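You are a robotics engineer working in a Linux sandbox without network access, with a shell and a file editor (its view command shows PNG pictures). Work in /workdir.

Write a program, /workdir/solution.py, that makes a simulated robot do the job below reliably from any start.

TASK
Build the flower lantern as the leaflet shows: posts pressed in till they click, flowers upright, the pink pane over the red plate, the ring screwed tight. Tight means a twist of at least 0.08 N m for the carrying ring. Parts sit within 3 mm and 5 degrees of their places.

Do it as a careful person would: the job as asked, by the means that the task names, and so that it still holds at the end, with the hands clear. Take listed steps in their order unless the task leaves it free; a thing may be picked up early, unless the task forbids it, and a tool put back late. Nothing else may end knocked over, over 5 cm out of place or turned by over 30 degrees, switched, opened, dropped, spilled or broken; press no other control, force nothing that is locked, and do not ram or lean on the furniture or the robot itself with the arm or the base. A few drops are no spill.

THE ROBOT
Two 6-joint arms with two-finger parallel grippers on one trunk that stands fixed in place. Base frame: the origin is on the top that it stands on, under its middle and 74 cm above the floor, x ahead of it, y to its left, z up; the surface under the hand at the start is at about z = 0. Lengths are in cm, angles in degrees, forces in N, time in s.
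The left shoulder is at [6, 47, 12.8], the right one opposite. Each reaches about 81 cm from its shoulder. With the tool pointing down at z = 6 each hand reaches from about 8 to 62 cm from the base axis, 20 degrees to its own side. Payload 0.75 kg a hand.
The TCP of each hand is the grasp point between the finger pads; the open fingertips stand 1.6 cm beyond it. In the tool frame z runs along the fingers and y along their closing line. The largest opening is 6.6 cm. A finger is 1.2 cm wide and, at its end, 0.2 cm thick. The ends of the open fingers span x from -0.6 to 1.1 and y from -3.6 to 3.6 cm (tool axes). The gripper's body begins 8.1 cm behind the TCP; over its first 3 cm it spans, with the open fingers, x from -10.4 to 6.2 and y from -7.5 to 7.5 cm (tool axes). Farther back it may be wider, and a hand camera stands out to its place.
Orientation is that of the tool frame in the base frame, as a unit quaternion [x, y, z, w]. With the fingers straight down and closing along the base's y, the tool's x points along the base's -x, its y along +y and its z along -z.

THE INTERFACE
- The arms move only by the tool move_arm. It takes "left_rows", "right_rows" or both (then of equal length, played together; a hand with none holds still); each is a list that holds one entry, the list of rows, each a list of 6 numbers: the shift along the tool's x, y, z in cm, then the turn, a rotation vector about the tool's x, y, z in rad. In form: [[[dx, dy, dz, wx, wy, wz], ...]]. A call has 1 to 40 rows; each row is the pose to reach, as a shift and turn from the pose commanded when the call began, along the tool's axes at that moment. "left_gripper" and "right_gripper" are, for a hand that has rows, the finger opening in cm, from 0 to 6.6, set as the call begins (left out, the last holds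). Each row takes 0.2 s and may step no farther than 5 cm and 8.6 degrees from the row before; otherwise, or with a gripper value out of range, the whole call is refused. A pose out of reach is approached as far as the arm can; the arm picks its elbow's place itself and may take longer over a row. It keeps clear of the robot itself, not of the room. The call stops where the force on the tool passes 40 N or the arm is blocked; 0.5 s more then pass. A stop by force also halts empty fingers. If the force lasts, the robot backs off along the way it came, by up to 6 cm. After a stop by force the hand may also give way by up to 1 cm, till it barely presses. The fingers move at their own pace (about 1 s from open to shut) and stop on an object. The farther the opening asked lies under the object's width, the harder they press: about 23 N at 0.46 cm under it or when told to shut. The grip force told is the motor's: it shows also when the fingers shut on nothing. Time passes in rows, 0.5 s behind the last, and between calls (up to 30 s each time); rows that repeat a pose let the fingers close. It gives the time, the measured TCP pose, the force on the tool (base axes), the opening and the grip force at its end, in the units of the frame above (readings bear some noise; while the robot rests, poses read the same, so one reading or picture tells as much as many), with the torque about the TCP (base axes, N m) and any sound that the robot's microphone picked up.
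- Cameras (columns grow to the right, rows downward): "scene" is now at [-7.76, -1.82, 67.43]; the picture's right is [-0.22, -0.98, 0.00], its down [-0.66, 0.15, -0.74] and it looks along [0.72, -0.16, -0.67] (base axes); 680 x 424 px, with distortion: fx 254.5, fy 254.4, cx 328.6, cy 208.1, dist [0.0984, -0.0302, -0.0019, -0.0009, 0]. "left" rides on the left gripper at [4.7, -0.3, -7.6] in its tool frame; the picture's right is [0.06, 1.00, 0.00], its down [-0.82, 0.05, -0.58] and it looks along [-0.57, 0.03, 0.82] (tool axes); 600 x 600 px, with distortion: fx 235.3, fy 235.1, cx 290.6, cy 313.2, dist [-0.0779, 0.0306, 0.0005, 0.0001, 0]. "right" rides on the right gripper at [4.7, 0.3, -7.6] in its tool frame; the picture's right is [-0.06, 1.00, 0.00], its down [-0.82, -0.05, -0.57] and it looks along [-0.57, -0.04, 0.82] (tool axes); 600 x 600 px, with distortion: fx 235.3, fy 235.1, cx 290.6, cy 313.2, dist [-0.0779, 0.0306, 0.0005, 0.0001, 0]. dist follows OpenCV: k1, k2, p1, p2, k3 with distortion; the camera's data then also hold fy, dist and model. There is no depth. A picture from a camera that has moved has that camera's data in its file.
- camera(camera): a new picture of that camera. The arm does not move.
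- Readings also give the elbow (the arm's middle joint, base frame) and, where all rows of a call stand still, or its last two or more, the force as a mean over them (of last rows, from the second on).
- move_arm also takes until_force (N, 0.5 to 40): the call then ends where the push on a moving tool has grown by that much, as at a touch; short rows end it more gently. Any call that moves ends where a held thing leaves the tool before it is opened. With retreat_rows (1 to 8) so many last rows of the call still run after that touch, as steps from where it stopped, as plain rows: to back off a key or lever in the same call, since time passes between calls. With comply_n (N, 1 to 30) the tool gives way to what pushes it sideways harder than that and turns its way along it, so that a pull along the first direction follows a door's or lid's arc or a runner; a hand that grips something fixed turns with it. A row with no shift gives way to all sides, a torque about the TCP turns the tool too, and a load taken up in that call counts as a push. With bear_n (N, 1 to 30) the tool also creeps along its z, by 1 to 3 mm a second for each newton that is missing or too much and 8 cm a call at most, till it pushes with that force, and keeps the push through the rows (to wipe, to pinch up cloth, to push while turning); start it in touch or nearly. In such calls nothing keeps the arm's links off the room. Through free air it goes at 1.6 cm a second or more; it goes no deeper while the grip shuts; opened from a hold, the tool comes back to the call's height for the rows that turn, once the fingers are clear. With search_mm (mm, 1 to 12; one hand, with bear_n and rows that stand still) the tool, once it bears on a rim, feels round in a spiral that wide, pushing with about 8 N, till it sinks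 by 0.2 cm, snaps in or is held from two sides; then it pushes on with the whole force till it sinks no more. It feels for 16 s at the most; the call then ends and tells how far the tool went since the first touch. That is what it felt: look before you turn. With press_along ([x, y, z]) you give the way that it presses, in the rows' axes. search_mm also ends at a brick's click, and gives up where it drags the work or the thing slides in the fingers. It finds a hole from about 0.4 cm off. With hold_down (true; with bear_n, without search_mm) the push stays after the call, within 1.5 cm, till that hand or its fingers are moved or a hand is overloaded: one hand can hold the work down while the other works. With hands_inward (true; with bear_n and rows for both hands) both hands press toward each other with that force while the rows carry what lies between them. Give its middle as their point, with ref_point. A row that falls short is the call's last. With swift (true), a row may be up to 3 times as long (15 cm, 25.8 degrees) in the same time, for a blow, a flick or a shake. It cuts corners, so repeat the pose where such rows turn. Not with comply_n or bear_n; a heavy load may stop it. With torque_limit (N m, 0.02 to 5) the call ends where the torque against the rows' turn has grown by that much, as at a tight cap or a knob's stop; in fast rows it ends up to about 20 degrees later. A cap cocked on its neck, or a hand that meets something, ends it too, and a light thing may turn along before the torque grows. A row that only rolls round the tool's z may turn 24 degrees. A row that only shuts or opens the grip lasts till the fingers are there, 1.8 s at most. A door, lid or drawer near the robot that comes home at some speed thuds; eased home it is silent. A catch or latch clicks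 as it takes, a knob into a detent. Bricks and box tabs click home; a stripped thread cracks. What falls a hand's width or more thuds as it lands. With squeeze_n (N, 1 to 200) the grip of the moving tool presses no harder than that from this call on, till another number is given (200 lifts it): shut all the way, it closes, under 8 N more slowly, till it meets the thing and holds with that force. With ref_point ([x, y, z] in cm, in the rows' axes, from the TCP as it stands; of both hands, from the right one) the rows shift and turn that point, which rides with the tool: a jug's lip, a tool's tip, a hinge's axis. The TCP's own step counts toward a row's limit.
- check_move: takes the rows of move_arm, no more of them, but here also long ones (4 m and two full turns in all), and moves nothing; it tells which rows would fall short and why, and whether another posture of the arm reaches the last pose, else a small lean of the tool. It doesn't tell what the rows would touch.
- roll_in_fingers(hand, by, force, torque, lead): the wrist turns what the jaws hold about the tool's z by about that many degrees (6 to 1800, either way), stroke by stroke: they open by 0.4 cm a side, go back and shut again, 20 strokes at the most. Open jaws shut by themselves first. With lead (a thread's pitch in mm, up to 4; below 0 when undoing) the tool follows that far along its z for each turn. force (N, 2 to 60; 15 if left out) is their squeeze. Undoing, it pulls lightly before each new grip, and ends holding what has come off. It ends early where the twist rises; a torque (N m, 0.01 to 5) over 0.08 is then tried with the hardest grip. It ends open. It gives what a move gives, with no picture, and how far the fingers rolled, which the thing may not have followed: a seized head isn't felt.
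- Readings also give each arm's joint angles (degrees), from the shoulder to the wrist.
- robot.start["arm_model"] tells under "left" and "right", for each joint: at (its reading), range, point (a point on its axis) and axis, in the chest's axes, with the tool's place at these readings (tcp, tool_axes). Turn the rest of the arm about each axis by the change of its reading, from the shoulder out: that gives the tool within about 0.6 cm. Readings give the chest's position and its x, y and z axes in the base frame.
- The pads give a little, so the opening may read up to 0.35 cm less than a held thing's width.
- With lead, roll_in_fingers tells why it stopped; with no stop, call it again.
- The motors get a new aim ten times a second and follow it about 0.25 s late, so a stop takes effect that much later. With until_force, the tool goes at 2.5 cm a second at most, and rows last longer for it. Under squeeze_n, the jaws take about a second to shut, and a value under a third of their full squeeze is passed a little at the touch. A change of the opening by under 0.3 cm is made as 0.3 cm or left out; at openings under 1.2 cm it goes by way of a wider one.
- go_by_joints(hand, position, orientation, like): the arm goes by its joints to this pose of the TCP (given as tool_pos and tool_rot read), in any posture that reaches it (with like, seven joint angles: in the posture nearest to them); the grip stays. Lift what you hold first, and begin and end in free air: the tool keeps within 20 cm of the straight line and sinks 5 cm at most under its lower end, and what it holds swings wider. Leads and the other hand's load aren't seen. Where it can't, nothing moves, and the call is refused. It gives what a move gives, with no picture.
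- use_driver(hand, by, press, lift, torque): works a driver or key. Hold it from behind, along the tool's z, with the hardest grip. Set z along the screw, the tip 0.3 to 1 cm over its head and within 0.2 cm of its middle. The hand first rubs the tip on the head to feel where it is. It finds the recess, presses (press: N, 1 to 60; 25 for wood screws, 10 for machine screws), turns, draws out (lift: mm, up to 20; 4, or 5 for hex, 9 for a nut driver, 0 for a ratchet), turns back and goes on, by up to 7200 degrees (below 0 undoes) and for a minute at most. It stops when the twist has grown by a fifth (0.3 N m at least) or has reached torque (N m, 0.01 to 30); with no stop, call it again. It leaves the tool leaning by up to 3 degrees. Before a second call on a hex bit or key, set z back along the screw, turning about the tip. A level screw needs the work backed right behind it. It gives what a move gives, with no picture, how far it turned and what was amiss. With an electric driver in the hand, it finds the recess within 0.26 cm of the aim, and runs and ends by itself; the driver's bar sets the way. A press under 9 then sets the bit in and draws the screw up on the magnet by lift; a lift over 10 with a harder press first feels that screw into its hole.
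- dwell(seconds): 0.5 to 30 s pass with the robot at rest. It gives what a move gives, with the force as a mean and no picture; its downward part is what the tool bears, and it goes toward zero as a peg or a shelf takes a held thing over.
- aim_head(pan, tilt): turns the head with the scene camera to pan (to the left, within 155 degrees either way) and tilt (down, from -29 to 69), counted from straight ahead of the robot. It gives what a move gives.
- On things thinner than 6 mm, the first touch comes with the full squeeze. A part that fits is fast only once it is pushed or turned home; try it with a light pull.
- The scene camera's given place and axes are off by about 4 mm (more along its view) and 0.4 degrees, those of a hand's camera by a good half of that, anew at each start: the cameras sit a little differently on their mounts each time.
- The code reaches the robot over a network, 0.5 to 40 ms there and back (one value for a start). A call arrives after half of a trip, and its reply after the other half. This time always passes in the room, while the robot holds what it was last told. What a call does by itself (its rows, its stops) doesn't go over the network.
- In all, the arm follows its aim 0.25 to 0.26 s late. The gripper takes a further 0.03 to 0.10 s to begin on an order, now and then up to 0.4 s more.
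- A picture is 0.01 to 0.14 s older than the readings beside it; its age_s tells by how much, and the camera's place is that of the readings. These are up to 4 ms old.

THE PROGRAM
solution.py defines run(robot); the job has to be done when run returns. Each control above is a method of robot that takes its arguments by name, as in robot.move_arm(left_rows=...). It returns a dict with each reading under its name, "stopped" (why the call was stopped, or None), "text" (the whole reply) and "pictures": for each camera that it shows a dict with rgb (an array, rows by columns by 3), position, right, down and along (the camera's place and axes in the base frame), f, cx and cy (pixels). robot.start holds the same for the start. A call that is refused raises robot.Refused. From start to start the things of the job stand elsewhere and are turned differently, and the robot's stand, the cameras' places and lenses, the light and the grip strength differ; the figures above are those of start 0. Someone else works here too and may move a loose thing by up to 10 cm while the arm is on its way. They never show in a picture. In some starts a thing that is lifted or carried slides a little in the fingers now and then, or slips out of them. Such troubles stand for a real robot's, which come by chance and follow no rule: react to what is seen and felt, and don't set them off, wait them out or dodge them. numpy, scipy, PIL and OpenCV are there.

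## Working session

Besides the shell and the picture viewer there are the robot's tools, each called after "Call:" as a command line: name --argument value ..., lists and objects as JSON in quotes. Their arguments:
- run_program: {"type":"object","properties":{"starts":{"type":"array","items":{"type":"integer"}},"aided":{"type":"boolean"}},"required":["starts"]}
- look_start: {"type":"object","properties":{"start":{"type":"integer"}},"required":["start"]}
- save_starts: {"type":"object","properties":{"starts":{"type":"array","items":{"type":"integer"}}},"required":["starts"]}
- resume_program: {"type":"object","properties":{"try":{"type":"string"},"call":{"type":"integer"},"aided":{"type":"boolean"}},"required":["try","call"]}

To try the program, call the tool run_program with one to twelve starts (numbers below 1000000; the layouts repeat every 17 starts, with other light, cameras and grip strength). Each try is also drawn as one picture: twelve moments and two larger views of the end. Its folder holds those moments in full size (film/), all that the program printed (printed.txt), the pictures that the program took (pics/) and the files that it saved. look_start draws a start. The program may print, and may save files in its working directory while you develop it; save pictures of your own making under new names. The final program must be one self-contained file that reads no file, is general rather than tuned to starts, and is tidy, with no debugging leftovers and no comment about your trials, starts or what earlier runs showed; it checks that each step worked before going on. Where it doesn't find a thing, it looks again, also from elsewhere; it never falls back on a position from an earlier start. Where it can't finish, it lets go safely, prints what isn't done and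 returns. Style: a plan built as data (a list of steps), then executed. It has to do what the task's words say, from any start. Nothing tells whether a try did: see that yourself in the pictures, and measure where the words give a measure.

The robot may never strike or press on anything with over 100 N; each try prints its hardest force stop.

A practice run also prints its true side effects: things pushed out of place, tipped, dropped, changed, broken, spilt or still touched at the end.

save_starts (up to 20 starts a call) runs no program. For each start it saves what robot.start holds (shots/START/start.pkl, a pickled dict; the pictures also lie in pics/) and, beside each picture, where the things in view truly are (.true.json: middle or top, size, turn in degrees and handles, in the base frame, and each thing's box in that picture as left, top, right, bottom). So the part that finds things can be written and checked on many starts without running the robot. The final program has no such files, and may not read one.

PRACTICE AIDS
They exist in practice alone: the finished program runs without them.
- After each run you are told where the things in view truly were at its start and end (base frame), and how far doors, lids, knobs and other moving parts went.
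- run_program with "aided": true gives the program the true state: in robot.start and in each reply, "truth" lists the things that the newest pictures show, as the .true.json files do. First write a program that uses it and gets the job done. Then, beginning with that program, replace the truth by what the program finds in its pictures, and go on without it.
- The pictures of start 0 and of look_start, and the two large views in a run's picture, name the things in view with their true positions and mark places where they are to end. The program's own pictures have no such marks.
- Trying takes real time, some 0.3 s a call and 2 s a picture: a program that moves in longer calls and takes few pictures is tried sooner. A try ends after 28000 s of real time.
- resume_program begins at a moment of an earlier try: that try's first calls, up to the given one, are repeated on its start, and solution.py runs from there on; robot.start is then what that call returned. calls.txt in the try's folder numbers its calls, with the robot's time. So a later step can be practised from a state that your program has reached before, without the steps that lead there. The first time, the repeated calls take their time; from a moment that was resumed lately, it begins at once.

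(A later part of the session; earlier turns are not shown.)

```bash
cd /workdir && cat src/c_vision.py src/d_seek.py
```

```text
# ------------------------------------------------------------------------------------ vision

# Log ratios of red and blue to green, counted from those of the table top.
COLOURS = {
    'table': [(0, 0), (.04, -.06)], 'wood': [(.16, -.22), (.25, -.33)], 'white': [(-.11, .13)],
    'blue': [(-.4, .4)], 'green': [(-.41, -.18)], 'pink': [(.2, .35)], 'teal': [(-.56, .23)],
    'yellow': [(0, -.7)], 'gold': [(0, -.7), (.15, -.65)], 'red': [(.8, .15)],
}
TABLE = (28, -52), (66, 52)     # the corners of the part of the table that the hands can work on


def grid(low, high, step):
    return np.stack(np.meshgrid(*map(np.arange, low, high, (step, step)), [0.], indexing='ij'), -1)[:, :, 0]


def camera_pose(picture):
    axes = np.array([picture['right'], picture['down'], picture['along']], float).T
    return pose(picture['position'], Rotation.from_matrix(axes).as_matrix())


class View:
    """A picture freed of lens distortion, with its camera's pose."""

    def __init__(self, picture):
        self.f = np.array([picture['f'], picture.get('fy', picture['f'])])
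        self.centre = np.array([picture['cx'], picture['cy']])
        lens = np.c_[np.diag(self.f), self.centre]
        lens = np.r_[lens, [Z]]
        self.centre = self.centre + 20
        flat = np.r_[np.c_[np.diag(self.f), self.centre], [Z]]
        rgb = np.asarray(picture['rgb'])
        self.size = np.array(rgb.shape[1::-1]) + 40
        maps = cv2.initUndistortRectifyMap(lens, np.array(picture.get('dist', [0.] * 5), float),
                                           None, flat, tuple(self.size), cv2.CV_32FC1)
        self.rgb = cv2.remap(rgb, *maps, cv2.INTER_CUBIC, borderMode=cv2.BORDER_REPLICATE)
        self.valid = ((maps[0] > 2) & (maps[0] < rgb.shape[1] - 3)
                      & (maps[1] > 2) & (maps[1] < rgb.shape[0] - 3))
        self.T = camera_pose(picture)
        self.tint = np.zeros(2)
        self.hands = []
        self.shares = {}

    def project(self, points):
        local = apply(inverse(self.T), points)
        return local[..., :2] / np.maximum(local[..., 2:], .3) * self.f + self.centre

    def rays(self, pixels):
        return np.c_[(pixels - self.centre) / self.f, np.ones(len(pixels))] @ self.T[:3, :3].T

    def at(self, image, pixels):
        """The image's values at pixels; zero outside it."""
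        x, y = np.moveaxis(pixels.round().astype(int), -1, 0)
        inside = (x >= 0) & (x < self.size[0]) & (y >= 0) & (y < self.size[1])
        values = image[y * inside, x * inside]
        return values * inside.reshape(inside.shape + (1,) * (image.ndim - 2))

    def chroma(self):
        log = np.log(cv2.GaussianBlur(self.rgb.astype(np.float32), (0, 0), .6) + 4)
        return log[..., ::2] - log[..., 1:2]

    def table_tint(self):
        """The commonest chroma where the table top should be."""
        pixels = self.project(grid(*TABLE, .5).reshape(-1, 3))
        chroma = self.at(self.chroma(), pixels[self.at(self.valid & (self.rgb.max(2) > 70), pixels)])
        tint = np.median(chroma, 0)
        for spread in (.15, .1, .07):
            tint = np.median(chroma[norm(chroma - tint) < spread], 0)
        return tint

    def share(self, colour):
        """How surely each pixel is of this colour, from 0 to 1."""
        if colour not in self.shares:
            self.shares[colour] = self._share(colour)
        return self.shares[colour]

    def _share(self, colour):
        chroma = self.chroma() - self.tint.astype(np.float32)

        def distance(samples):
            return np.min([cv2.magnitude(chroma[..., 0] - r, chroma[..., 1] - b)
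                           for r, b in samples], axis=0)

        own = COLOURS[colour]
        others = [s for samples in COLOURS.values() if not set(samples) & set(own) for s in samples]
        lead = distance(others) - distance(own)
        bright = np.clip((self.rgb.max(2) - (70 if colour == 'white' else 35)) / np.float32(20), 0, 1)
        return np.clip(.5 + 6 * lead, 0, 1) * bright * self.valid

    def silhouette(self, bodies, corner=(0, 0), size=None):
        mask = np.zeros(tuple(self.size if size is None else size)[::-1], np.uint8)
        for body in bodies:
            if (body.middle - self.T[:3, 3]) @ self.T[:3, 2] < 0:
                continue
            pixels = ((self.project(apply(body.T, body.shape.corners)) - corner) * 8).astype(np.int32)
            for part in np.split(pixels, np.cumsum([len(s) for s in body.shape.solids])[:-1]):
                cv2.fillConvexPoly(mask, cv2.convexHull(part), 1, cv2.LINE_8, 3)
        return mask

    def cast(self, pixels, bodies):
        """The depth and the colour of the nearest body at each pixel."""
        rays = self.rays(pixels)
        depth, colour = np.full(len(rays), np.inf), np.full(len(rays), '', object)
        for body in bodies:
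            toward = body.middle - self.T[:3, 3]
            near = np.flatnonzero(norm(np.cross(unit(rays), toward)) < body.shape.radius)
            local = inverse(body.T)
            hit = body.shape.hit(apply(local, self.T[:3, 3]), rays[near] @ local[:3, :3].T)
            nearer = hit < depth[near]
            depth[near[nearer]], colour[near[nearer]] = hit[nearer], body.shape.colour
        return depth, colour


class Outline:
    """The edges of one body that one view should show, and where the picture has them."""

    def __init__(self, view, body, scene):
        self.view, self.body = view, body
        edges, R = body.shape.edges, body.T[:3, :3]
        points = apply(body.T, edges[:, :3])
        eye = view.T[:3, 3] - points
        depth = -eye @ view.T[:3, 2]
        n1, n2 = edges[:, 6:9] @ R.T, edges[:, 9:12] @ R.T
        facing = np.c_[(n1 * unit(eye)).sum(1), (n2 * unit(eye)).sum(1)]
        width = facing * edges[:, 12:] * view.f[0] / norm(eye)[:, None]
        bend = (n1 * n2).sum(1)
        contour = facing.prod(1) < 0
        crease = (width.min(1) > 3) & ((bend < .6) | (bend > .9999))
        pixels = view.project(points)
        along = view.project(points + .01 * edges[:, 3:6] @ R.T) - pixels
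        across = unit(along) @ [[0, -1], [1, 0]]
        outward = view.project(points + .01 * (n1 + n2)) - pixels
        across *= np.where((outward * across).sum(1) < 0, -1, 1)[:, None]
        keep = np.flatnonzero((contour | crease) & (depth > 1.5) & view.at(view.valid, pixels))
        others = [b for b in scene if b is not body] + view.hands
        free = view.cast(pixels[keep], [body])[0] > depth[keep] - .15
        for side in (-3, 3):
            near, colour = view.cast(pixels[keep] + side * across[keep], others)
            free &= (near > depth[keep] - .3) & ((colour != 'dark') | (near > depth[keep] + 3))
        behind = view.cast(pixels[keep] + 2.5 * across[keep], others + [body])[1]
        keep, behind = keep[free], behind[free]
        self.local, self.across = edges[keep, :3], across[keep]
        self.border = contour[keep] & (behind != body.shape.colour)
        self.weight = np.minimum(1, norm(along[keep]) * 100 / 4)
        self.share = view.share(body.shape.colour)

    def search(self, reach):
        """Looks for the likeliest edge within reach pixels across each expected one."""
        self.found = self.view.project(apply(self.body.T, self.local))
        self.seen = np.zeros(len(self.found), bool)
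        if not len(self.found):
            return
        steps = np.arange(-reach - 2.5, reach + 2.6, .5)
        line = self.found[:, None] + steps[:, None] * self.across[:, None]

        def profile(image):
            rows = [(line + k * self.across[:, None, ::-1] * [1, -1]).astype(np.float32)
                    for k in (-1, 0, 1)]
            return np.mean([cv2.remap(image, row, None, cv2.INTER_CUBIC) for row in rows], axis=0)

        slope = norm(gaussian_filter1d(profile(self.view.rgb), 1.4, axis=1, order=1))
        share = profile(self.share)
        drop = np.roll(share, 4, 1) - np.roll(share, -4, 1)
        merit = np.sqrt(slope) * np.where(self.border[:, None], .1 + np.clip(drop, 0, 1), 1)
        merit *= (slope >= np.roll(slope, 1, 1)) & (slope >= np.roll(slope, -1, 1))
        merit *= np.exp(-.5 * (steps / reach) ** 2) * (abs(steps) <= reach)
        rows, best = np.arange(len(line)), np.clip(merit.argmax(1), 1, len(steps) - 2)
        a, b, c = (slope[rows, best + k] for k in (-1, 0, 1))
        shift = steps[best] + .25 * np.clip((a - c) / (a - 2 * b + c - 1e-9), -1, 1)
        self.found = self.found + shift[:, None] * self.across
        self.seen = (merit[rows, best] > 0) & (b > 1.3) & self.view.at(self.view.valid, self.found)

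    def errors(self):
        """The edges' points, their errors in pixels, and those errors' gradients per cm."""
        points = apply(self.body.T, self.local)
        pixels = self.view.project(points)
        gradient = [((self.view.project(points + .01 * axis) - pixels) * self.across).sum(1) * 100
                    for axis in (X, Y, Z)]
        return points, ((pixels - self.found) * self.across).sum(1), np.transpose(gradient)

    def support(self):
        """The weight of the edges that the picture bears out, and that of all."""
        good = self.seen & (abs(self.errors()[1]) < 1.2)
        return np.array([self.weight @ good, self.weight.sum()])


def fit(views, bodies, scene, slack, reaches=(9, 7, 5, 3, 2, 2)):
    """Moves bodies and views till their edges meet those in the pictures.

    slack maps what may move, carriers first, to the doubt in its pose: shifts and turns along
    the base axes.  Returns for each body the share of its edges that the pictures bear out.
    """
    movers = list(slack)
    priors = [mover.T for mover in movers]
    stiffness = np.concatenate([np.asarray(slack[mover], float) ** -2 for mover in movers])
    scene = list(scene) + [body for body in bodies if body not in scene]
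    for index, reach in enumerate(reaches):
        if index in (0, len(reaches) - 2):
            outlines = [Outline(view, body, scene) for view in views for body in bodies]
        for edges in outlines:
            edges.search(reach)
        for scale in (reach * .7, reach * .5, reach * .35):
            matrix = np.diag(stiffness)
            pull = stiffness * np.concatenate([offset(m.T, T) for m, T in zip(movers, priors)])
            for edges in outlines:
                points, error, gradient = edges.errors()
                weight = edges.weight * edges.seen / (1 + (error / scale) ** 2) ** 2 / scale ** 2
                rows = np.zeros((len(points), len(stiffness)))
                own = edges.body if edges.body in slack else edges.body.carrier
                for mover, sign in ((own, 1), (edges.view, -1)):
                    if mover in slack:
                        k = 6 * movers.index(mover)
                        turn = np.radians(np.cross(points - mover.T[:3, 3], gradient))
                        rows[:, k:k + 6] = sign * np.c_[gradient, turn]
                matrix += rows.T * weight @ rows
                pull += rows.T * weight @ error
            twists = np.linalg.solve(matrix, -pull).reshape(-1, 6)
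            for mover, T in [(m, nudged(m.T, twist)) for m, twist in zip(movers, twists)]:
                mover.T = T
    totals = [sum(e.support() for e in outlines if e.body is body) for body in bodies]
    return [good / max(count, 12) for good, count in totals]


class Matcher:
    """Rates poses of a shape by how well its silhouette covers its colour in some views.

    Bodies of the scene that may hide it, which for a shape known to be near a place are
    those before that place, do not count against a pose.
    """

    def __init__(self, views, shape, scene, near=None):
        self.views, self.shape, self.votes = views, shape, []
        alike = [body for body in scene if set(COLOURS[body.shape.colour]) & set(COLOURS[shape.colour])]
        for view in views:
            eye = view.T[:3, 3]
            before = [body for body in scene if body.shape is not BASE
                      and (near is None or norm(body.middle - eye) < norm(near - eye))]
            blind, hidden = (cv2.dilate(view.silhouette(bodies), np.ones((3, 3), np.uint8))
                             for bodies in (view.hands + alike, before))
            votes = (2 * view.share(shape.colour) - 1) * view.valid * (1 - blind)
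            self.votes.append(np.where(hidden, votes.clip(0), votes))

    def _patches(self, T):
        body = Body(self.shape, T)
        for view, votes in zip(self.views, self.votes):
            pixels = view.project(apply(T, self.shape.corners))
            low = np.clip(pixels.min(0) - 8, 0, view.size).astype(int)
            high = np.clip(pixels.max(0) + 8, 0, view.size).astype(int)
            if (high > low).all():
                yield (view.silhouette([body], low, high - low), votes[low[1]:high[1], low[0]:high[0]],
                       norm(body.middle - view.T[:3, 3]))

    def score(self, T):
        return sum(float((mask * votes).sum()) * distance for mask, votes, distance in self._patches(T))

    def overlap(self, T):
        """Silhouette and colour in common, as a share of both together."""
        common, union = 0., 0.
        for mask, votes, distance in self._patches(T):
            around = cv2.dilate(mask, np.ones((13, 13), np.uint8))
            common += distance * (mask * (votes > 0)).sum()
            union += distance * ((around * (votes > 0)).sum() + (mask * (votes < 0)).sum())
        return common / max(union, 1000)

    def climb(self, T, steps, rounds=3, frame=None):
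        """Improves T by shifts and turns in a frame, or about the shape's middle, halving them each round."""
        frame = pose(apply(T, self.shape.middle)) if frame is None else frame
        twists = np.diag(steps)[np.flatnonzero(steps)]
        best = self.score(T)
        for scale in .5 ** np.arange(rounds):
            for _ in range(6):
                before = best
                for twist in np.r_[twists, -twists] * scale:
                    trial = frame @ pose(twist[:3], rot(twist[3:])) @ inverse(frame) @ T
                    score = self.score(trial)
                    if score > best:
                        T, best = trial, score
                if best == before:
                    break
        return T

    def merit(self, T, shifts):
        """A quick rating of T under many shifts at once."""
        inner = apply(T, self.shape.inner) + shifts[..., None, :]
        return sum(view.at(votes, view.project(inner)).clip(-.4).mean(-1)
                   for view, votes in zip(self.views, self.votes))


def resting(shape, heights, tilt, turns):
    """Poses of a shape that rests at these heights, with its middle over the origin."""
    poses = [spin(turn) @ spin(tilt, X) @ pose(-shape.middle) for turn in turns]
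    return [raised(T, height - apply(T, shape.corners)[:, 2].min()) for height in heights for T in poses]


BOARD = .9      # the height of the racks' boards
RESTS = {
    BASE: resting(BASE, [0], 0, range(0, 90, 10)),
    LIGHT: resting(LIGHT, [0, BOARD], 0, [0]) + resting(LIGHT, [0], 24, range(0, 360, 45)),
    POST: resting(POST, [2.3], 0, range(0, 90, 15)),
    ROOF: resting(ROOF, [BOARD, 0], 0, range(0, 90, 10)),
    RING: (resting(RING, [BOARD, 0], 101, range(0, 360, 20)) + resting(RING, [BOARD, 0], 0, range(0, 180, 20))),
    **{pane: resting(pane, [BOARD], 0, range(90, 270, 10)) for pane in PANES.values()}}
LOOSE = np.array([2., 2., 1., 4., 4., 10.])     # the doubt in a pose that is only roughly known
RESTING = np.array([1., 1., .15, 2., 2., 10.])  # the same for a thing that rests as it should


def study(views, guess, scene):
    """A body as it rests near a guess, and how well the views bear that out, from 0 to 1."""
    def rated(T):
        body = Body(shape, T)
        support = fit(views, [body], scene, {body: RESTING}, (5, 3, 2, 2))[0]
        return body, .7 * support + .3 * matcher.overlap(body.T)

    shape, place = guess.shape, guess.middle
    matcher = Matcher(views, shape, scene, place)
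    results = [rated(guess.T)]
    if results[0][1] < .85:
        shifts = grid(place[:2] - 2.4, place[:2] + 2.5, .3).reshape(-1, 3)
        starts = [pose(shifts[matcher.merit(rest, shifts).argmax()]) @ rest for rest in RESTS[shape]]
        for start in sorted(starts, key=matcher.score)[-4:] if len(starts) > 10 else starts:
            results.append(rated(matcher.climb(start, np.array([.3, .3, 0, 0, 0, 5]), 2)))
    return max(results, key=lambda result: result[1])


def seek(views, shape, scene, low=TABLE[0], high=TABLE[1]):
    """The likeliest body of a shape between low and high that is not in the scene yet, or None."""
    matcher = Matcher(views, shape, scene)
    rest, places = RESTS[shape][0], grid(low, high, min(1., shape.radius / 8))
    merit = cv2.GaussianBlur(matcher.merit(rest, places), (0, 0), .7)
    peaks = (merit == cv2.dilate(merit, np.ones((7, 7), np.uint8))) & (merit > merit.max() - 2)
    guesses = [Body(shape, pose(place) @ rest) for place in places[peaks][np.argsort(-merit[peaks])[:12]]]
    parts = [body for body in scene if body.shape in RESTS]
    guesses = [guess for guess in guesses if all(part.distance(guess.middle[None])[0] > 1 for part in parts)]
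    best = None, .5
    for guess in sorted(guesses, key=lambda guess: -matcher.overlap(guess.T))[:3]:
        body, trust = study(views, guess, scene)
        if trust > best[1] and all(body.gap(part) > -.3 for part in parts):
            best = body, trust
        if best[1] > .65:
            break
    return best[0]
```

```bash
cd /workdir && cat src/e_arm.py
```

```text
# -------------------------------------------------------------------------------------- arms

SHOULDERS = {'left': np.array([6., 47., 12.8]), 'right': np.array([6., -47., 12.8])}
UPPER_ARM, FOREARM, HAND = np.array([6., 0., 30.]), 30., 20.
LOWEST, HIGHEST = np.array([-150, -95, 28, -160, 12, -165]), np.array([150, 66, 165, 160, 119, 165])
SAG = np.array([0, -1., -.45, 0, 0, 0])         # command less joint angle, without friction
PLAY = np.array([.12, .8, .3, .15, .1, .15])    # what friction adds to that while a joint moves
WAIST, SHOULDER, ELBOW = np.eye(6)[:3]
OPEN = 6.6


class Trouble(Exception):
    """A step did not go as it should."""


def require(condition, otherwise):
    if not condition:
        raise Trouble(otherwise)


def links(side, q):
    """The poses of the upper arm, the forearm and the tool at these joint angles."""
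    upper = pose(SHOULDERS[side], rot(q[0] * Z) @ rot(q[1] * Y))
    fore = upper @ pose(UPPER_ARM, rot(q[2] * Y))
    wrist = fore @ pose(FOREARM * Z, rot(q[3] * Z) @ rot(q[4] * Y) @ rot(q[5] * Z))
    return upper, fore, wrist @ pose(HAND * Z)


def joints(side, T):
    """The joint angles for a tool pose, elbow up; the arm is stretched if it falls short."""
    wrist = T[:3, 3] - HAND * T[:3, 2] - SHOULDERS[side]
    upper, crook = norm(UPPER_ARM), np.arctan2(UPPER_ARM[0], UPPER_ARM[2])
    bend = np.arccos(np.clip((wrist @ wrist - upper ** 2 - FOREARM ** 2) / (2 * upper * FOREARM), -1, 1))
    rise = (np.arctan2(norm(wrist[:2]), wrist[2])
            - np.arctan2(FOREARM * np.sin(bend), upper + FOREARM * np.cos(bend)))
    M = (rot(bearing(wrist) * Z) @ rot(np.degrees(rise + bend) * Y)).T @ T[:3, :3]
    return np.r_[bearing(wrist), np.degrees([
        rise - crook, bend + crook, np.arctan2(M[1, 2], M[0, 2]),
        np.arccos(np.clip(M[2, 2], -1, 1)), np.arctan2(M[2, 1], -M[2, 0])])]


def read_pose(reply, side):
    return pose(reply[side + '_tool_pos'], Rotation.from_quat(reply[side + '_tool_rot']).as_matrix())


def between(a, b, step):
    """Even steps from a, which is left out, to b."""
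    count = max(1, int(np.ceil(np.max(abs(b - a) / step))))
    return [a + (b - a) * (k + 1) / count for k in range(count)]


class Arm:
    """Knows where its hand truly is, and moves it in spite of the soft joints.

    q holds the joint angles as read and command those last ordered.  error is what the
    calibration finds: an offset for each joint, a shift of the arm, and a twist of the camera
    on its mount.  load is the body in the fingers.
    """

    def __init__(self, robot, side):
        self.robot, self.side = robot, side
        self.mount = inverse(read_pose(robot.start, side)) @ camera_pose(robot.start['pictures'][side])
        self.error = np.zeros(15)
        self.load, self.grip, self.clicked = None, None, False
        self.note(robot.start)
        self.command = self.q + SAG

    def note(self, reply):
        self.reply = reply
        self.clicked |= any(sound in str(reply.get('heard')) for sound in ('snap', 'click'))
        self.gap = reply[self.side + '_finger_gap']
        self.q = joints(self.side, read_pose(reply, self.side))

    def frames(self, q):
        return [pose(self.error[6:9]) @ T for T in links(self.side, q + self.error[:6])]

    @property
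    def T(self):
        return self.frames(self.q)[2]

    @property
    def wind(self):
        """How far the command is wound up against each joint."""
        return self.command - SAG - self.q

    def camera(self, q):
        return self.frames(q)[2] @ self.mount @ pose(self.error[9:12], rot(self.error[12:]))

    def solve(self, T):
        return joints(self.side, pose(-self.error[6:9]) @ T) - self.error[:6]

    def strain(self, T):
        """Zero for a pose well within reach, 1 at its limit, and infinite beyond."""
        q = self.solve(T)
        room = np.min(np.minimum(q - LOWEST, HIGHEST - q) / [20, 10, 30, 30, 15, 30])
        return max(0., 1 - room) if room > 0 else np.inf

    def bodies(self, q, gap):
        upper, fore, hand = self.frames(q)
        return hand_bodies(hand, gap) + [Body(LIMB, upper), Body(LIMB, fore)]

    def hold(self, body):
        if self.load and self.load.carrier is self:
            self.load.ride(None)
        self.load = body
        if body:
            body.ride(self)

    def bringing(self, T):
        """The tool's pose that puts the load at T."""
        return T @ inverse(self.load.local)

    def send(self, commands, **options):
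        """Runs through joint commands, in rows that are short enough."""
        path = [self.command]
        for command in commands:
            step = offset(links(self.side, command)[2], links(self.side, path[-1])[2])
            count = int(max(norm(step[:3]) / 4, norm(step[3:]) / 7)) + 1
            path += list(np.linspace(path[-1], command, count + 1)[1:])
        for first in range(1, len(path), 40):
            part = path[first:first + 40]
            origin = inverse(links(self.side, self.command)[2])
            steps = [origin @ links(self.side, command)[2] for command in part]
            rows = [np.r_[T[:3, 3], np.radians(rotvec(T))].tolist() for T in steps]
            self.note(self.robot.move_arm(**{self.side + '_rows': [rows]}, **options))
            self.command = self.q.copy() if self.reply['stopped'] else part[-1]
            if self.load and self.gap < .1:
                self.hold(None)
                raise Trouble('the part has slipped from the fingers')
            require(not self.reply['stopped'], f'the {self.side} arm was stopped: {self.reply["stopped"]}')

    def follow(self, path, free=True, **options):
        """Runs through joint angles, leading each joint by its friction."""
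        last = self.q
        lead = self.wind.clip(-PLAY, PLAY)
        commands, run = [], np.zeros(6)
        for q in path:
            lead = np.where(abs(q - last) > .02, PLAY * np.sign(q - last), lead)
            run = np.where(run * (q - last) < 0, 0, run) + q - last
            commands.append(q + SAG + lead)
            last = q
        self.send(commands, **options)
        if free:
            self.command = self.q + SAG + np.where(abs(run) > 1.5, lead, self.wind.clip(-PLAY, PLAY))

    def slide(self, *poses, step=1.5, **options):
        """Moves the hand along straight lines."""
        self.follow([self.solve(nudged(a, twist)) for a, b in zip((self.T, *poses), poses)
                     for twist in between(np.zeros(6), offset(b, a), np.repeat([step, 3 * step], 3))], **options)

    def settle(self, T, within=.15):
        """Slides to a pose in free air, and makes up for what the hand falls short."""
        for _ in range(4):
            self.slide(T)
            if norm(self.T[:3, 3] - T[:3, 3]) < within:
                break

    def fingers(self, opening, squeeze=200):
        if opening:
            self.hold(None)
        self.send([self.command], **{self.side + '_gripper': opening, 'squeeze_n': squeeze})

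    def gains(self, point):
        """Where a point of the load is, and how far a degree of waist, shoulder and elbow moves it."""
        local = apply(self.load.local, point)
        place = apply(self.T, local)
        return place, np.transpose([apply(self.frames(self.q + axis)[2], local) - place
                                    for axis in (WAIST, SHOULDER, ELBOW)])

    def urged(self, turns):
        """The command that takes up the friction of waist, shoulder and elbow and adds these turns."""
        turns = np.r_[turns, 0, 0, 0]
        way = np.sign(turns)
        return self.command + way * np.maximum(PLAY - way * self.wind, 0) + turns

    def aim(self, point, target, within=.04):
        """Works waist and elbow till the shoulder alone would swing a point of the load onto target.

        The wrist's joints, which move in jerks, are left alone.
        """
        for _ in range(10):
            place, gains = self.gains(point)
            turns = np.linalg.solve(gains, target - place)
            off = (abs(turns) * norm(gains.T) > within) * [1, 0, 1]
            print('    aim', turns * norm(gains.T), self.wind[:3])  #dbg
            if not off.any():
                return
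            self.send([self.urged(.7 * turns * off)])

    def dip(self, point, height):
        """Swings a point of the load down toward a height by the shoulder; gives the height it reaches."""
        place, gains = self.gains(point)
        self.send(between(self.command, self.urged([0, (height - place[2]) / gains[2, 1], 0]), .25))
        return self.gains(point)[0][2]

    def press(self, steps):
        """Pushes down by steps till something clicks, keeping the hand from straying; then eases off."""
        start = self.T
        for _ in range(steps):
            if not self.clicked:
                twist = .7 * offset(start, self.T)
                twist[2] = -.35
                self.send([self.command + self.solve(nudged(self.T, twist)) - self.q])
                print('    press', offset(self.T, start), self.reply[self.side + '_contact_force'], self.wind)  #dbg
        self.send([self.q + SAG])
```

```bash
cd /workdir && cat src/f_bench.py
```

```text
# ------------------------------------------------------------------------------------- bench

LEAFLET = Body(Shape('white', [np.r_[outline(12.5, 27, 0, 18, -4.5), outline(6, 27, 27, 11.5, -4.5)]]), pose())
PARTS = [ROOF, *PANES.values(), POST, POST, POST, POST, LIGHT, RING]
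ARM_DOUBT = np.array([1, 1, 1, 3, 3, 3, .7, .7, .7, .3, .3, .3, .25, .25, .25])
STATIONS = (0, 20, 0), (-35, 35, 50), (-30, 50, -40), (0, 50, 0), (30, 50, 40), (35, 35, -50)
PARKED = (42, 40, 25), -35, 0       # place, heading and tilt of the left hand; the right mirrors it
OUTLOOKS = ([((50, 22, 22), -25, 0), ((34, 14, 25), 10, 0), PARKED],
            [((56, 34, 20), -65, 15), ((50, 4, 24), -35, 30), ((31, 30, 22), -10, 0), PARKED])


class Bench:
    """The robot, and what it knows of the things on the table."""

    def __init__(self, robot):
        self.robot = robot
        self.arms = self.left, self.right = Arm(robot, 'left'), Arm(robot, 'right')
        self.tints = {name: View(picture).table_tint() for name, picture in robot.start['pictures'].items()}
        self.head = camera_pose(robot.start['pictures']['scene'])
        self.base = None
        self.plate = None       # the turn about the base's z that brings its -y side to the red plate
        self.parts, self.holders = [], []
        self.floor = 15.        # the height that travelling hands keep above

    @property
    def things(self):
        return self.parts + self.holders + ([self.base] if self.base else [])

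    def others(self, *bodies):
        return [thing for thing in self.things if thing not in bodies]

    def fitted(self, shape):
        return [part for part in self.parts if part.shape is shape and part.carrier is self.base]

    def other(self, arm):
        return self.right if arm is self.left else self.left

    def part(self, shape):
        """A part of this shape that is still to be fitted: one in a hand, or else the leftmost."""
        parts = [part for part in self.parts if part.shape is shape and part.carrier is not self.base]
        require(parts, 'the part is not in sight')
        return max(parts, key=lambda part: (part.carrier is not None, part.middle[1]))

    def clearance(self, arm, q, gap=None, spare=()):
        """How near the arm and its load come to anything but the spare bodies, up to 3 cm."""
        own = arm.bodies(q, gap or arm.gap)
        palm, other = own[0], self.other(arm)
        if arm.load and arm.load not in spare:
            own.append(Body(arm.load.shape, palm.T @ arm.load.local))
        scene = self.others(arm.load, *spare) + [LEAFLET]
        if other not in spare:
            scene += other.bodies(other.q, other.gap)
        return min(palm.bottom - BOARD, *(a.gap(b) for a in own for b in scene))

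    def travel(self, arm, T):
        """Takes a hand to a pose by its joints, over whatever is in the way."""
        def room(q):
            tip = arm.frames(q)[2]
            bottom = Body(arm.load.shape, tip @ arm.load.local).bottom if arm.load else tip[2, 3] - 2
            return min(self.clearance(arm, q), bottom - self.floor)

        start, goal = arm.q, arm.solve(T)
        if abs(start - goal).max() < 1.5:
            return
        margin = min(2., room(start), room(goal)) - .3
        for lift in (0, 5, 10, 15, 22, 30, 40):
            stops = start, start - lift * SHOULDER, goal - lift * SHOULDER, goal
            path = [q for a, b in zip(stops, stops[1:]) if abs(a - b).max() > .01
                    for q in between(a, b, [3, 3, 4, 6, 6, 7])]
            if all(room(q) > margin for q in path):
                return arm.follow(path)
        raise Trouble(f'the {arm.side} arm has no free way')

    def mirrored(self, arm, place, heading, tilt):
        out = 1 if arm is self.left else -1
        return tool(np.multiply(place, [1, out, 1]), heading * out, tilt)

    def park(self, arm):
        self.travel(arm, self.mirrored(arm, *PARKED))

    def is_free(self, arm, T):
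        return arm.strain(T) < .8 and self.clearance(arm, arm.solve(T), spare=[self.other(arm)]) > 2

    def look(self, arm=None):
        """A view from this arm's camera, or from the head."""
        name = arm.side if arm else 'scene'
        view = View(self.robot.camera(camera=name)['pictures'][name])
        if arm:
            arm.q = joints(arm.side, view.T @ inverse(arm.mount))
        view.T = arm.camera(arm.q) if arm else self.head
        view.tint = self.tints[name]
        for each in self.arms:
            view.hands += each.bodies(each.q, each.gap)[slice(1, 3) if each is arm else slice(None)]
        return view

    def look_from(self, eyes, target, arms):
        """A view of target from one of these places, by whichever arm gets there most easily."""
        options = []
        for arm, eye, turn, tilt, roll in itertools.product(
                arms, eyes, (-40, 0, 40), (0, 15, 30, 45, 60), range(-120, 121, 30)):
            T = tool(eye, bearing(eye - SHOULDERS[arm.side]) + turn, tilt, roll) @ pose(-arm.mount[:3, 3])
            sight = apply(inverse(T @ arm.mount), target)
            aside = norm((sight[:2] / sight[2] - [0, -.55]) / [.9, .35])
            if sight[2] > 0 and aside < 1:
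                options.append((aside + arm.strain(T) + abs(roll) / 200, arm, T))
        for _, arm, T in sorted(options, key=lambda option: option[0]):
            if self.is_free(arm, T):
                self.park(self.other(arm))
                self.travel(arm, T)
                return self.look(arm)
        raise Trouble('there is no place to look from')

    def refit(self, views, body, slack=LOOSE):
        """Corrects a body's pose from views, and tells how well they bear it out."""
        matcher = Matcher(views, body.shape, self.others(body), body.middle)
        body.T = matcher.climb(body.T, slack * [.4, .4, .4, 0, 0, .4])
        return fit(views, [body], self.others(body), {body: slack})[0]

    def spot_base(self):
        """The base as the head sees it, and that view."""
        view = self.look()
        base = seek([view], BASE, [])
        require(base, 'the base is not in sight')
        fit([view], [base], [], {base: LOOSE * [1, 1, .01, .01, .01, 1]}, (4, 3, 2, 2))
        return base, view

    def take_station(self, arm, target, turn, tilt, roll):
        """Points a hand at target from above, turned from the arm's own bearing by turn."""
        heading = bearing(target - SHOULDERS[arm.side]) + turn
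        for angle in sorted(range(0, 65, 5), key=lambda angle: abs(angle - tilt)):
            T = tool(target, heading, angle, roll) @ pose(-21 / np.cos(np.radians(angle)) * Z)
            if self.is_free(arm, T):
                return self.travel(arm, T)

    def calibrate(self):
        """Finds the errors of both arms and of the head from pictures of the base."""
        for arm in self.arms:
            self.park(arm)
        base, _ = self.spot_base()
        first, sights = base.T, []
        for arm in self.arms:
            for station in STATIONS:
                self.take_station(arm, apply(base.T, BASE_TOP * Z), *station)
                view, seen = self.look(arm), Body(BASE, base.T)
                if self.refit([view], seen) > .5:
                    edges = Outline(view, seen, [])
                    edges.search(2)
                    edges.weight *= edges.seen & (abs(edges.errors()[1]) < 1.2)
                    sights.append((arm, arm.q, edges))
                    misfit = self.adjust(sights, base, first)
            self.park(arm)
            require(sum(sight[0] is arm for sight in sights) > 3, 'the base is not seen by the hand')
        again, view = self.spot_base()
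        print('calibrated', len(sights), misfit, again.T[:3, 3] - first[:3, 3], self.left.error, self.right.error)  #dbg
        require(norm(again.T[:3, 3] - first[:3, 3]) < .4 and misfit < 1, 'the base has been moved')
        fit([view], [base], [], {view: np.full(6, .5)})
        self.head, self.base = view.T, base

    def adjust(self, sights, base, first):
        """Fits the arms' errors and the base's place to all sights; gives the misfit in pixels."""
        def residuals(x):
            self.left.error, self.right.error = x[:30].reshape(2, 15) * ARM_DOUBT
            base.T = nudged(first, np.r_[x[30:32], 0, 0, 0, 2 * x[32]])
            errors = []
            for arm, q, edges in sights:
                edges.view.T, edges.body = arm.camera(q), base
                errors.append(edges.errors()[1] * np.sqrt(edges.weight))
            return np.concatenate(errors + [x])

        errors = residuals(least_squares(residuals, np.zeros(33), max_nfev=8).x)
        return np.sqrt(np.mean(errors[:-33] ** 2))

    def survey(self):
        """Finds the base and every part that is neither fitted nor held."""
        for arm in self.arms:
            self.park(arm)
        views, self.floor = [self.look()], 15.
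        for outlooks in OUTLOOKS:
            for arm in self.arms:
                for T in (self.mirrored(arm, *outlook) for outlook in outlooks):
                    if not arm.load and self.is_free(arm, T):
                        self.travel(arm, T)
                        views.append(self.look(arm))
            missing = self.take_stock(views)
            if not missing:
                break
        self.floor = 3.
        self.holders = self.holders or [Body(HOLDERS[part.shape], upright(part.T))
                                        for part in self.parts if part.shape in HOLDERS]

    def take_stock(self, views):
        """Finds all loose things anew in views; gives the shapes that they don't show."""
        self.parts = [part for part in self.parts if part.carrier]
        if fit(views, [self.base], self.parts, {self.base: RESTING}, (4, 3, 2, 2))[0] < .5:
            found = seek(views, BASE, [])
            require(found, 'the base is not in sight')
            self.base.T = nearest(found.T, self.base.T)
        wanted, missing = list(PARTS), []
        for part in self.parts:
            wanted.remove(part.shape)
        for shape in wanted:
            found = seek(views, shape, self.things)
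            tell(self, found, 'survey') if found else print('missing', shape.colour)  #dbg
            if found:
                self.parts.append(found)
            else:
                missing.append(shape)
        return missing
```

```bash
cd /workdir && cat src/g_hand.py
```

```text
# ---------------------------------------------------------------------------------- handling

# A way to take a part: the tool's pose in the part's frame, what speaks against it, the opening
# to come with, the opening that then holds the part, and how far the part is lifted at first.
Grip = collections.namedtuple('Grip', 'T cost opening width lift')


def grips(point, headings, tilts, depth, opening, width, lift, cost=0.):
    """Grips whose fingers cross a point depth beyond the TCP; the first tilt is the best."""
    return [Grip(tool(point, heading, tilt) @ pose(-depth * Z), cost + abs(tilt - tilts[0]) / 40,
                 opening, width, lift) for heading in headings for tilt in tilts]


HALVES, QUARTERS, ALL_ROUND = (0, 180), (0, 90, 180, 270), range(0, 360, 15)
BASE_GRIPS = [grip for turn in QUARTERS for grip in grips(
    apply(spin(turn), (0, -4.4, 1.6)), (turn, turn + 180), (20, 10, 30, 40), 1.6, OPEN, 4.85, .4)]
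LIGHT_GRIPS = grips(2.2 * Z, ALL_ROUND, (25, 0, 12, 35, 45, 55), 1, 5.2, 3.65, 4)
POST_GRIPS = grips(11.4 * Z, QUARTERS, (15, 5, 25, 35), 0, 4, 1.75, 3)
PANE_SIDE_GRIPS = [grip for turn in HALVES for height in (8.6, 9.4) for grip in grips(
    apply(spin(turn), (-3.8, 0, height)), [turn], (70, 65, 75), 0, 2, .35, 13.5)]
PANE_TOP_GRIPS = grips(10.4 * Z, HALVES, (25, 20), .4, 2, .35, 0)
ROOF_GRIPS = grips(5.3 * Z, QUARTERS, (25, 15, 35), .8, 5, 3.15, 4)
STANDING_RING_GRIPS = grips(2.5 * Z, (90, 270), (50, 40), 1, 5, 3.45, 4)
LYING_RING_GRIPS = [grip._replace(T=grip.T @ spin(turn)) for turn in HALVES
                    for grip in grips(2.5 * Z, (90, 270), (95, 101, 90), 1.15, 5, 3.45, 5)]
RING_TOP_GRIPS = grips(2.9 * Z, HALVES, [0], 0, 2, .4, 0)

STANDOFF = 5.5      # how far from a part the hand stops to look
NEAR = np.array([.5, .5, .4, 2., 2., 3.])       # the doubt in a pose just found
STEADY = np.array([.3, .3, .2, .4, .4, 1.5])    # the same for the base


def effort(bench, arm, poses, opening, spare):
    """What it costs a hand to be at these poses: for its reach, and for lack of room."""
    cost = max(map(arm.strain, poses))
    if cost < np.inf:
        room = min(bench.clearance(arm, arm.solve(T), opening, spare) for T in poses)
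        cost += max(0, 1.8 - room) ** 2 if room > 0 else np.inf
    return cost


def easiest(bench, arm, body, hold, goals, height, limit=np.inf):
    """The cost and index of the goal to which a hand that holds a body at hold brings it most easily.

    The body must come from height above the goal.
    """
    options, best = [], (limit, None)
    for index, goal in enumerate(goals):
        poses = goal @ hold, raised(goal, height) @ hold
        turning = abs(arm.solve(poses[0]) - arm.solve(body.T @ hold))[3:].max() / 400
        options.append((turning + max(map(arm.strain, poses)), turning, index, poses))
    for least, turning, index, poses in sorted(options, key=lambda option: option[0]):
        if least < best[0]:
            cost = turning + effort(bench, arm, poses, 3., [body, bench.base, bench.other(arm)])
            best = (cost, index) if cost < best[0] else best
    return best


def choose(bench, body, arms, ways, goals, height):
    """The arm and the grip by which a body is most easily brought to one of the goals, or None."""
    options = []
    for arm, grip in itertools.product(arms, ways):
        T = body.T @ grip.T
        poses = T, T @ pose(-STANDOFF * Z), raised(T, grip.lift)
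        cost = grip.cost + min(.5, norm(offset(poses[1], arm.T) / np.repeat([10, 100], 3)))
        options.append((cost + max(map(arm.strain, poses)), cost, arm, grip, poses))
    best, limit = None, np.inf
    for least, cost, arm, grip, poses in sorted(options, key=lambda option: option[0]):
        if least < limit:
            other = bench.other(arm)
            cost += effort(bench, arm, poses, grip.opening, [body] if other.load else [body, other])
            more, index = easiest(bench, arm, body, grip.T, goals, height, limit - cost) if cost < limit else (0, None)
            if index is not None:
                best, limit = (arm, grip), cost + more
    if best: print('  choose', best[0].side, 'cost %.2f tilt %.0f heading %.0f' % (limit, 180 - lean(body.T @ best[1].T), bearing(-(body.T @ best[1].T)[:3, 0])))  #dbg
    return best


def measure(bench, view, body):
    """Corrects the pose of a body in the fingers, where it may have slid; tells how well the view agrees."""
    def rated(T, slack, reaches):
        body.T = T
        return fit([view], [body], others, {body: slack}, reaches)[0], body.T

    others, start = bench.others(body), body.T
    results = [rated(start, NEAR, (6, 4, 3, 2, 2))]
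    if results[0][0] < .75:
        matcher = Matcher([view], body.shape, others, body.middle)
        for T in (matcher.climb(start, np.array([.4, .2, .4, 0, 4, 0]), frame=body.carrier.T), start):
            results.append(rated(matcher.climb(T, np.array([.3, .3, .3, 2, 2, 2])), NEAR, (4, 3, 2, 2)))
    if body.shape is POST:
        T = max(results, key=lambda result: result[0])[1]
        results += [rated(T @ pose(shift * Z), NEAR / 3, (2, 2, 2)) for shift in (-.5, -.3, -.15, .15, .3, .5)]
    support, body.T = max(results, key=lambda result: result[0])
    print('  measure', view.number, '%.2f' % support, offset(body.T, start))  #dbg
    return support


def examine(bench, arm, body):
    """Finds from close by how a body lies, loose or in the other hand."""
    view, others = bench.look(arm), bench.others(body)
    if body.carrier:
        trust = measure(bench, view, body)
    else:
        seen, trust = study([view], body, others)
        if trust > .5:
            body.T = seen.T
            fit([view], [body], others, {body: NEAR}, (3, 2, 2))
    tell(bench, body, '  examine %d trust %.2f' % (view.number, trust))  #dbg
    require(trust > .5, 'the part is not where it was')


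def pick(bench, body, arms, ways, goals, height):
    """Takes a body, from its place or from the other hand, by a grip that suits one of the goals."""
    for looks in range(5):
        choice = choose(bench, body, arms, ways, goals, height)
        require(choice, 'there is no way to take hold of the part')
        arm, grip = choice
        ready, other = body.T @ grip.T @ pose(-STANDOFF * Z), bench.other(arm)
        if looks and norm(offset(ready, arm.T) / np.repeat([2, 15], 3)) < 1:
            break
        require(looks < 4, 'it is not clear how the part lies')
        if not other.load:
            bench.park(other)
        bench.travel(arm, ready)
        arm.fingers(min(OPEN, grip.opening + 2.6))
        examine(bench, arm, body)
    arm.fingers(grip.opening)
    arm.slide(body.T @ grip.T @ pose(-3.5 * Z), body.T @ grip.T)
    arm.settle(body.T @ grip.T)
    print('  at grasp', offset(arm.T, body.T @ grip.T))  #dbg
    arm.fingers(0)
    print('  gap', arm.gap, arm.reply[arm.side + '_finger_force'], offset(arm.T, body.T @ grip.T))  #dbg
    arm.grip = grip
    if not max(.15, grip.width * .93 - .2) < arm.gap < grip.width * 1.07 + .25:
        release(arm)
        raise Trouble('the fingers have missed the part')
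    arm.hold(body)
    if other.load is body:
        release(other)
        bench.park(other)
    else:
        arm.slide(raised(arm.T, grip.lift), step=1)


def take(bench, body, arms, ways, goals, height):
    """Has a body in one of these hands; gives that arm, and the goal that it reaches most easily."""
    if body.carrier not in arms:
        pick(bench, body, arms, ways, goals, height)
    arm = body.carrier
    index = easiest(bench, arm, body, inverse(body.local), goals, height)[1]
    require(index is not None, 'the part cannot be brought to its place')
    return arm, goals[index]


def release(arm):
    """Opens the fingers and draws back."""
    arm.fingers(arm.grip.opening)
    arm.slide(arm.T @ pose(-STANDOFF * Z))


def set_down(bench, arm, T):
    bench.travel(arm, arm.bringing(raised(T, 4)))
    arm.slide(arm.bringing(raised(T, .3)), step=1, free=False)
    release(arm)


def check(bench, arm):
    """Measures the load and the lantern in one picture."""
    view, base = bench.look(arm), bench.base
    before = base.T  #dbg
    require(measure(bench, view, arm.load) > .5, 'the part is not seen in the fingers')
    marks = [base] + bench.fitted(POST) + bench.fitted(ROOF)
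    support = fit([view], marks, bench.things, {base: STEADY}, (6, 4, 3, 2, 2))
    print('  check', np.array(support), 'base', offset(base.T, before))  #dbg
    require(max(support) > .6, 'the lantern is not where it was')
```

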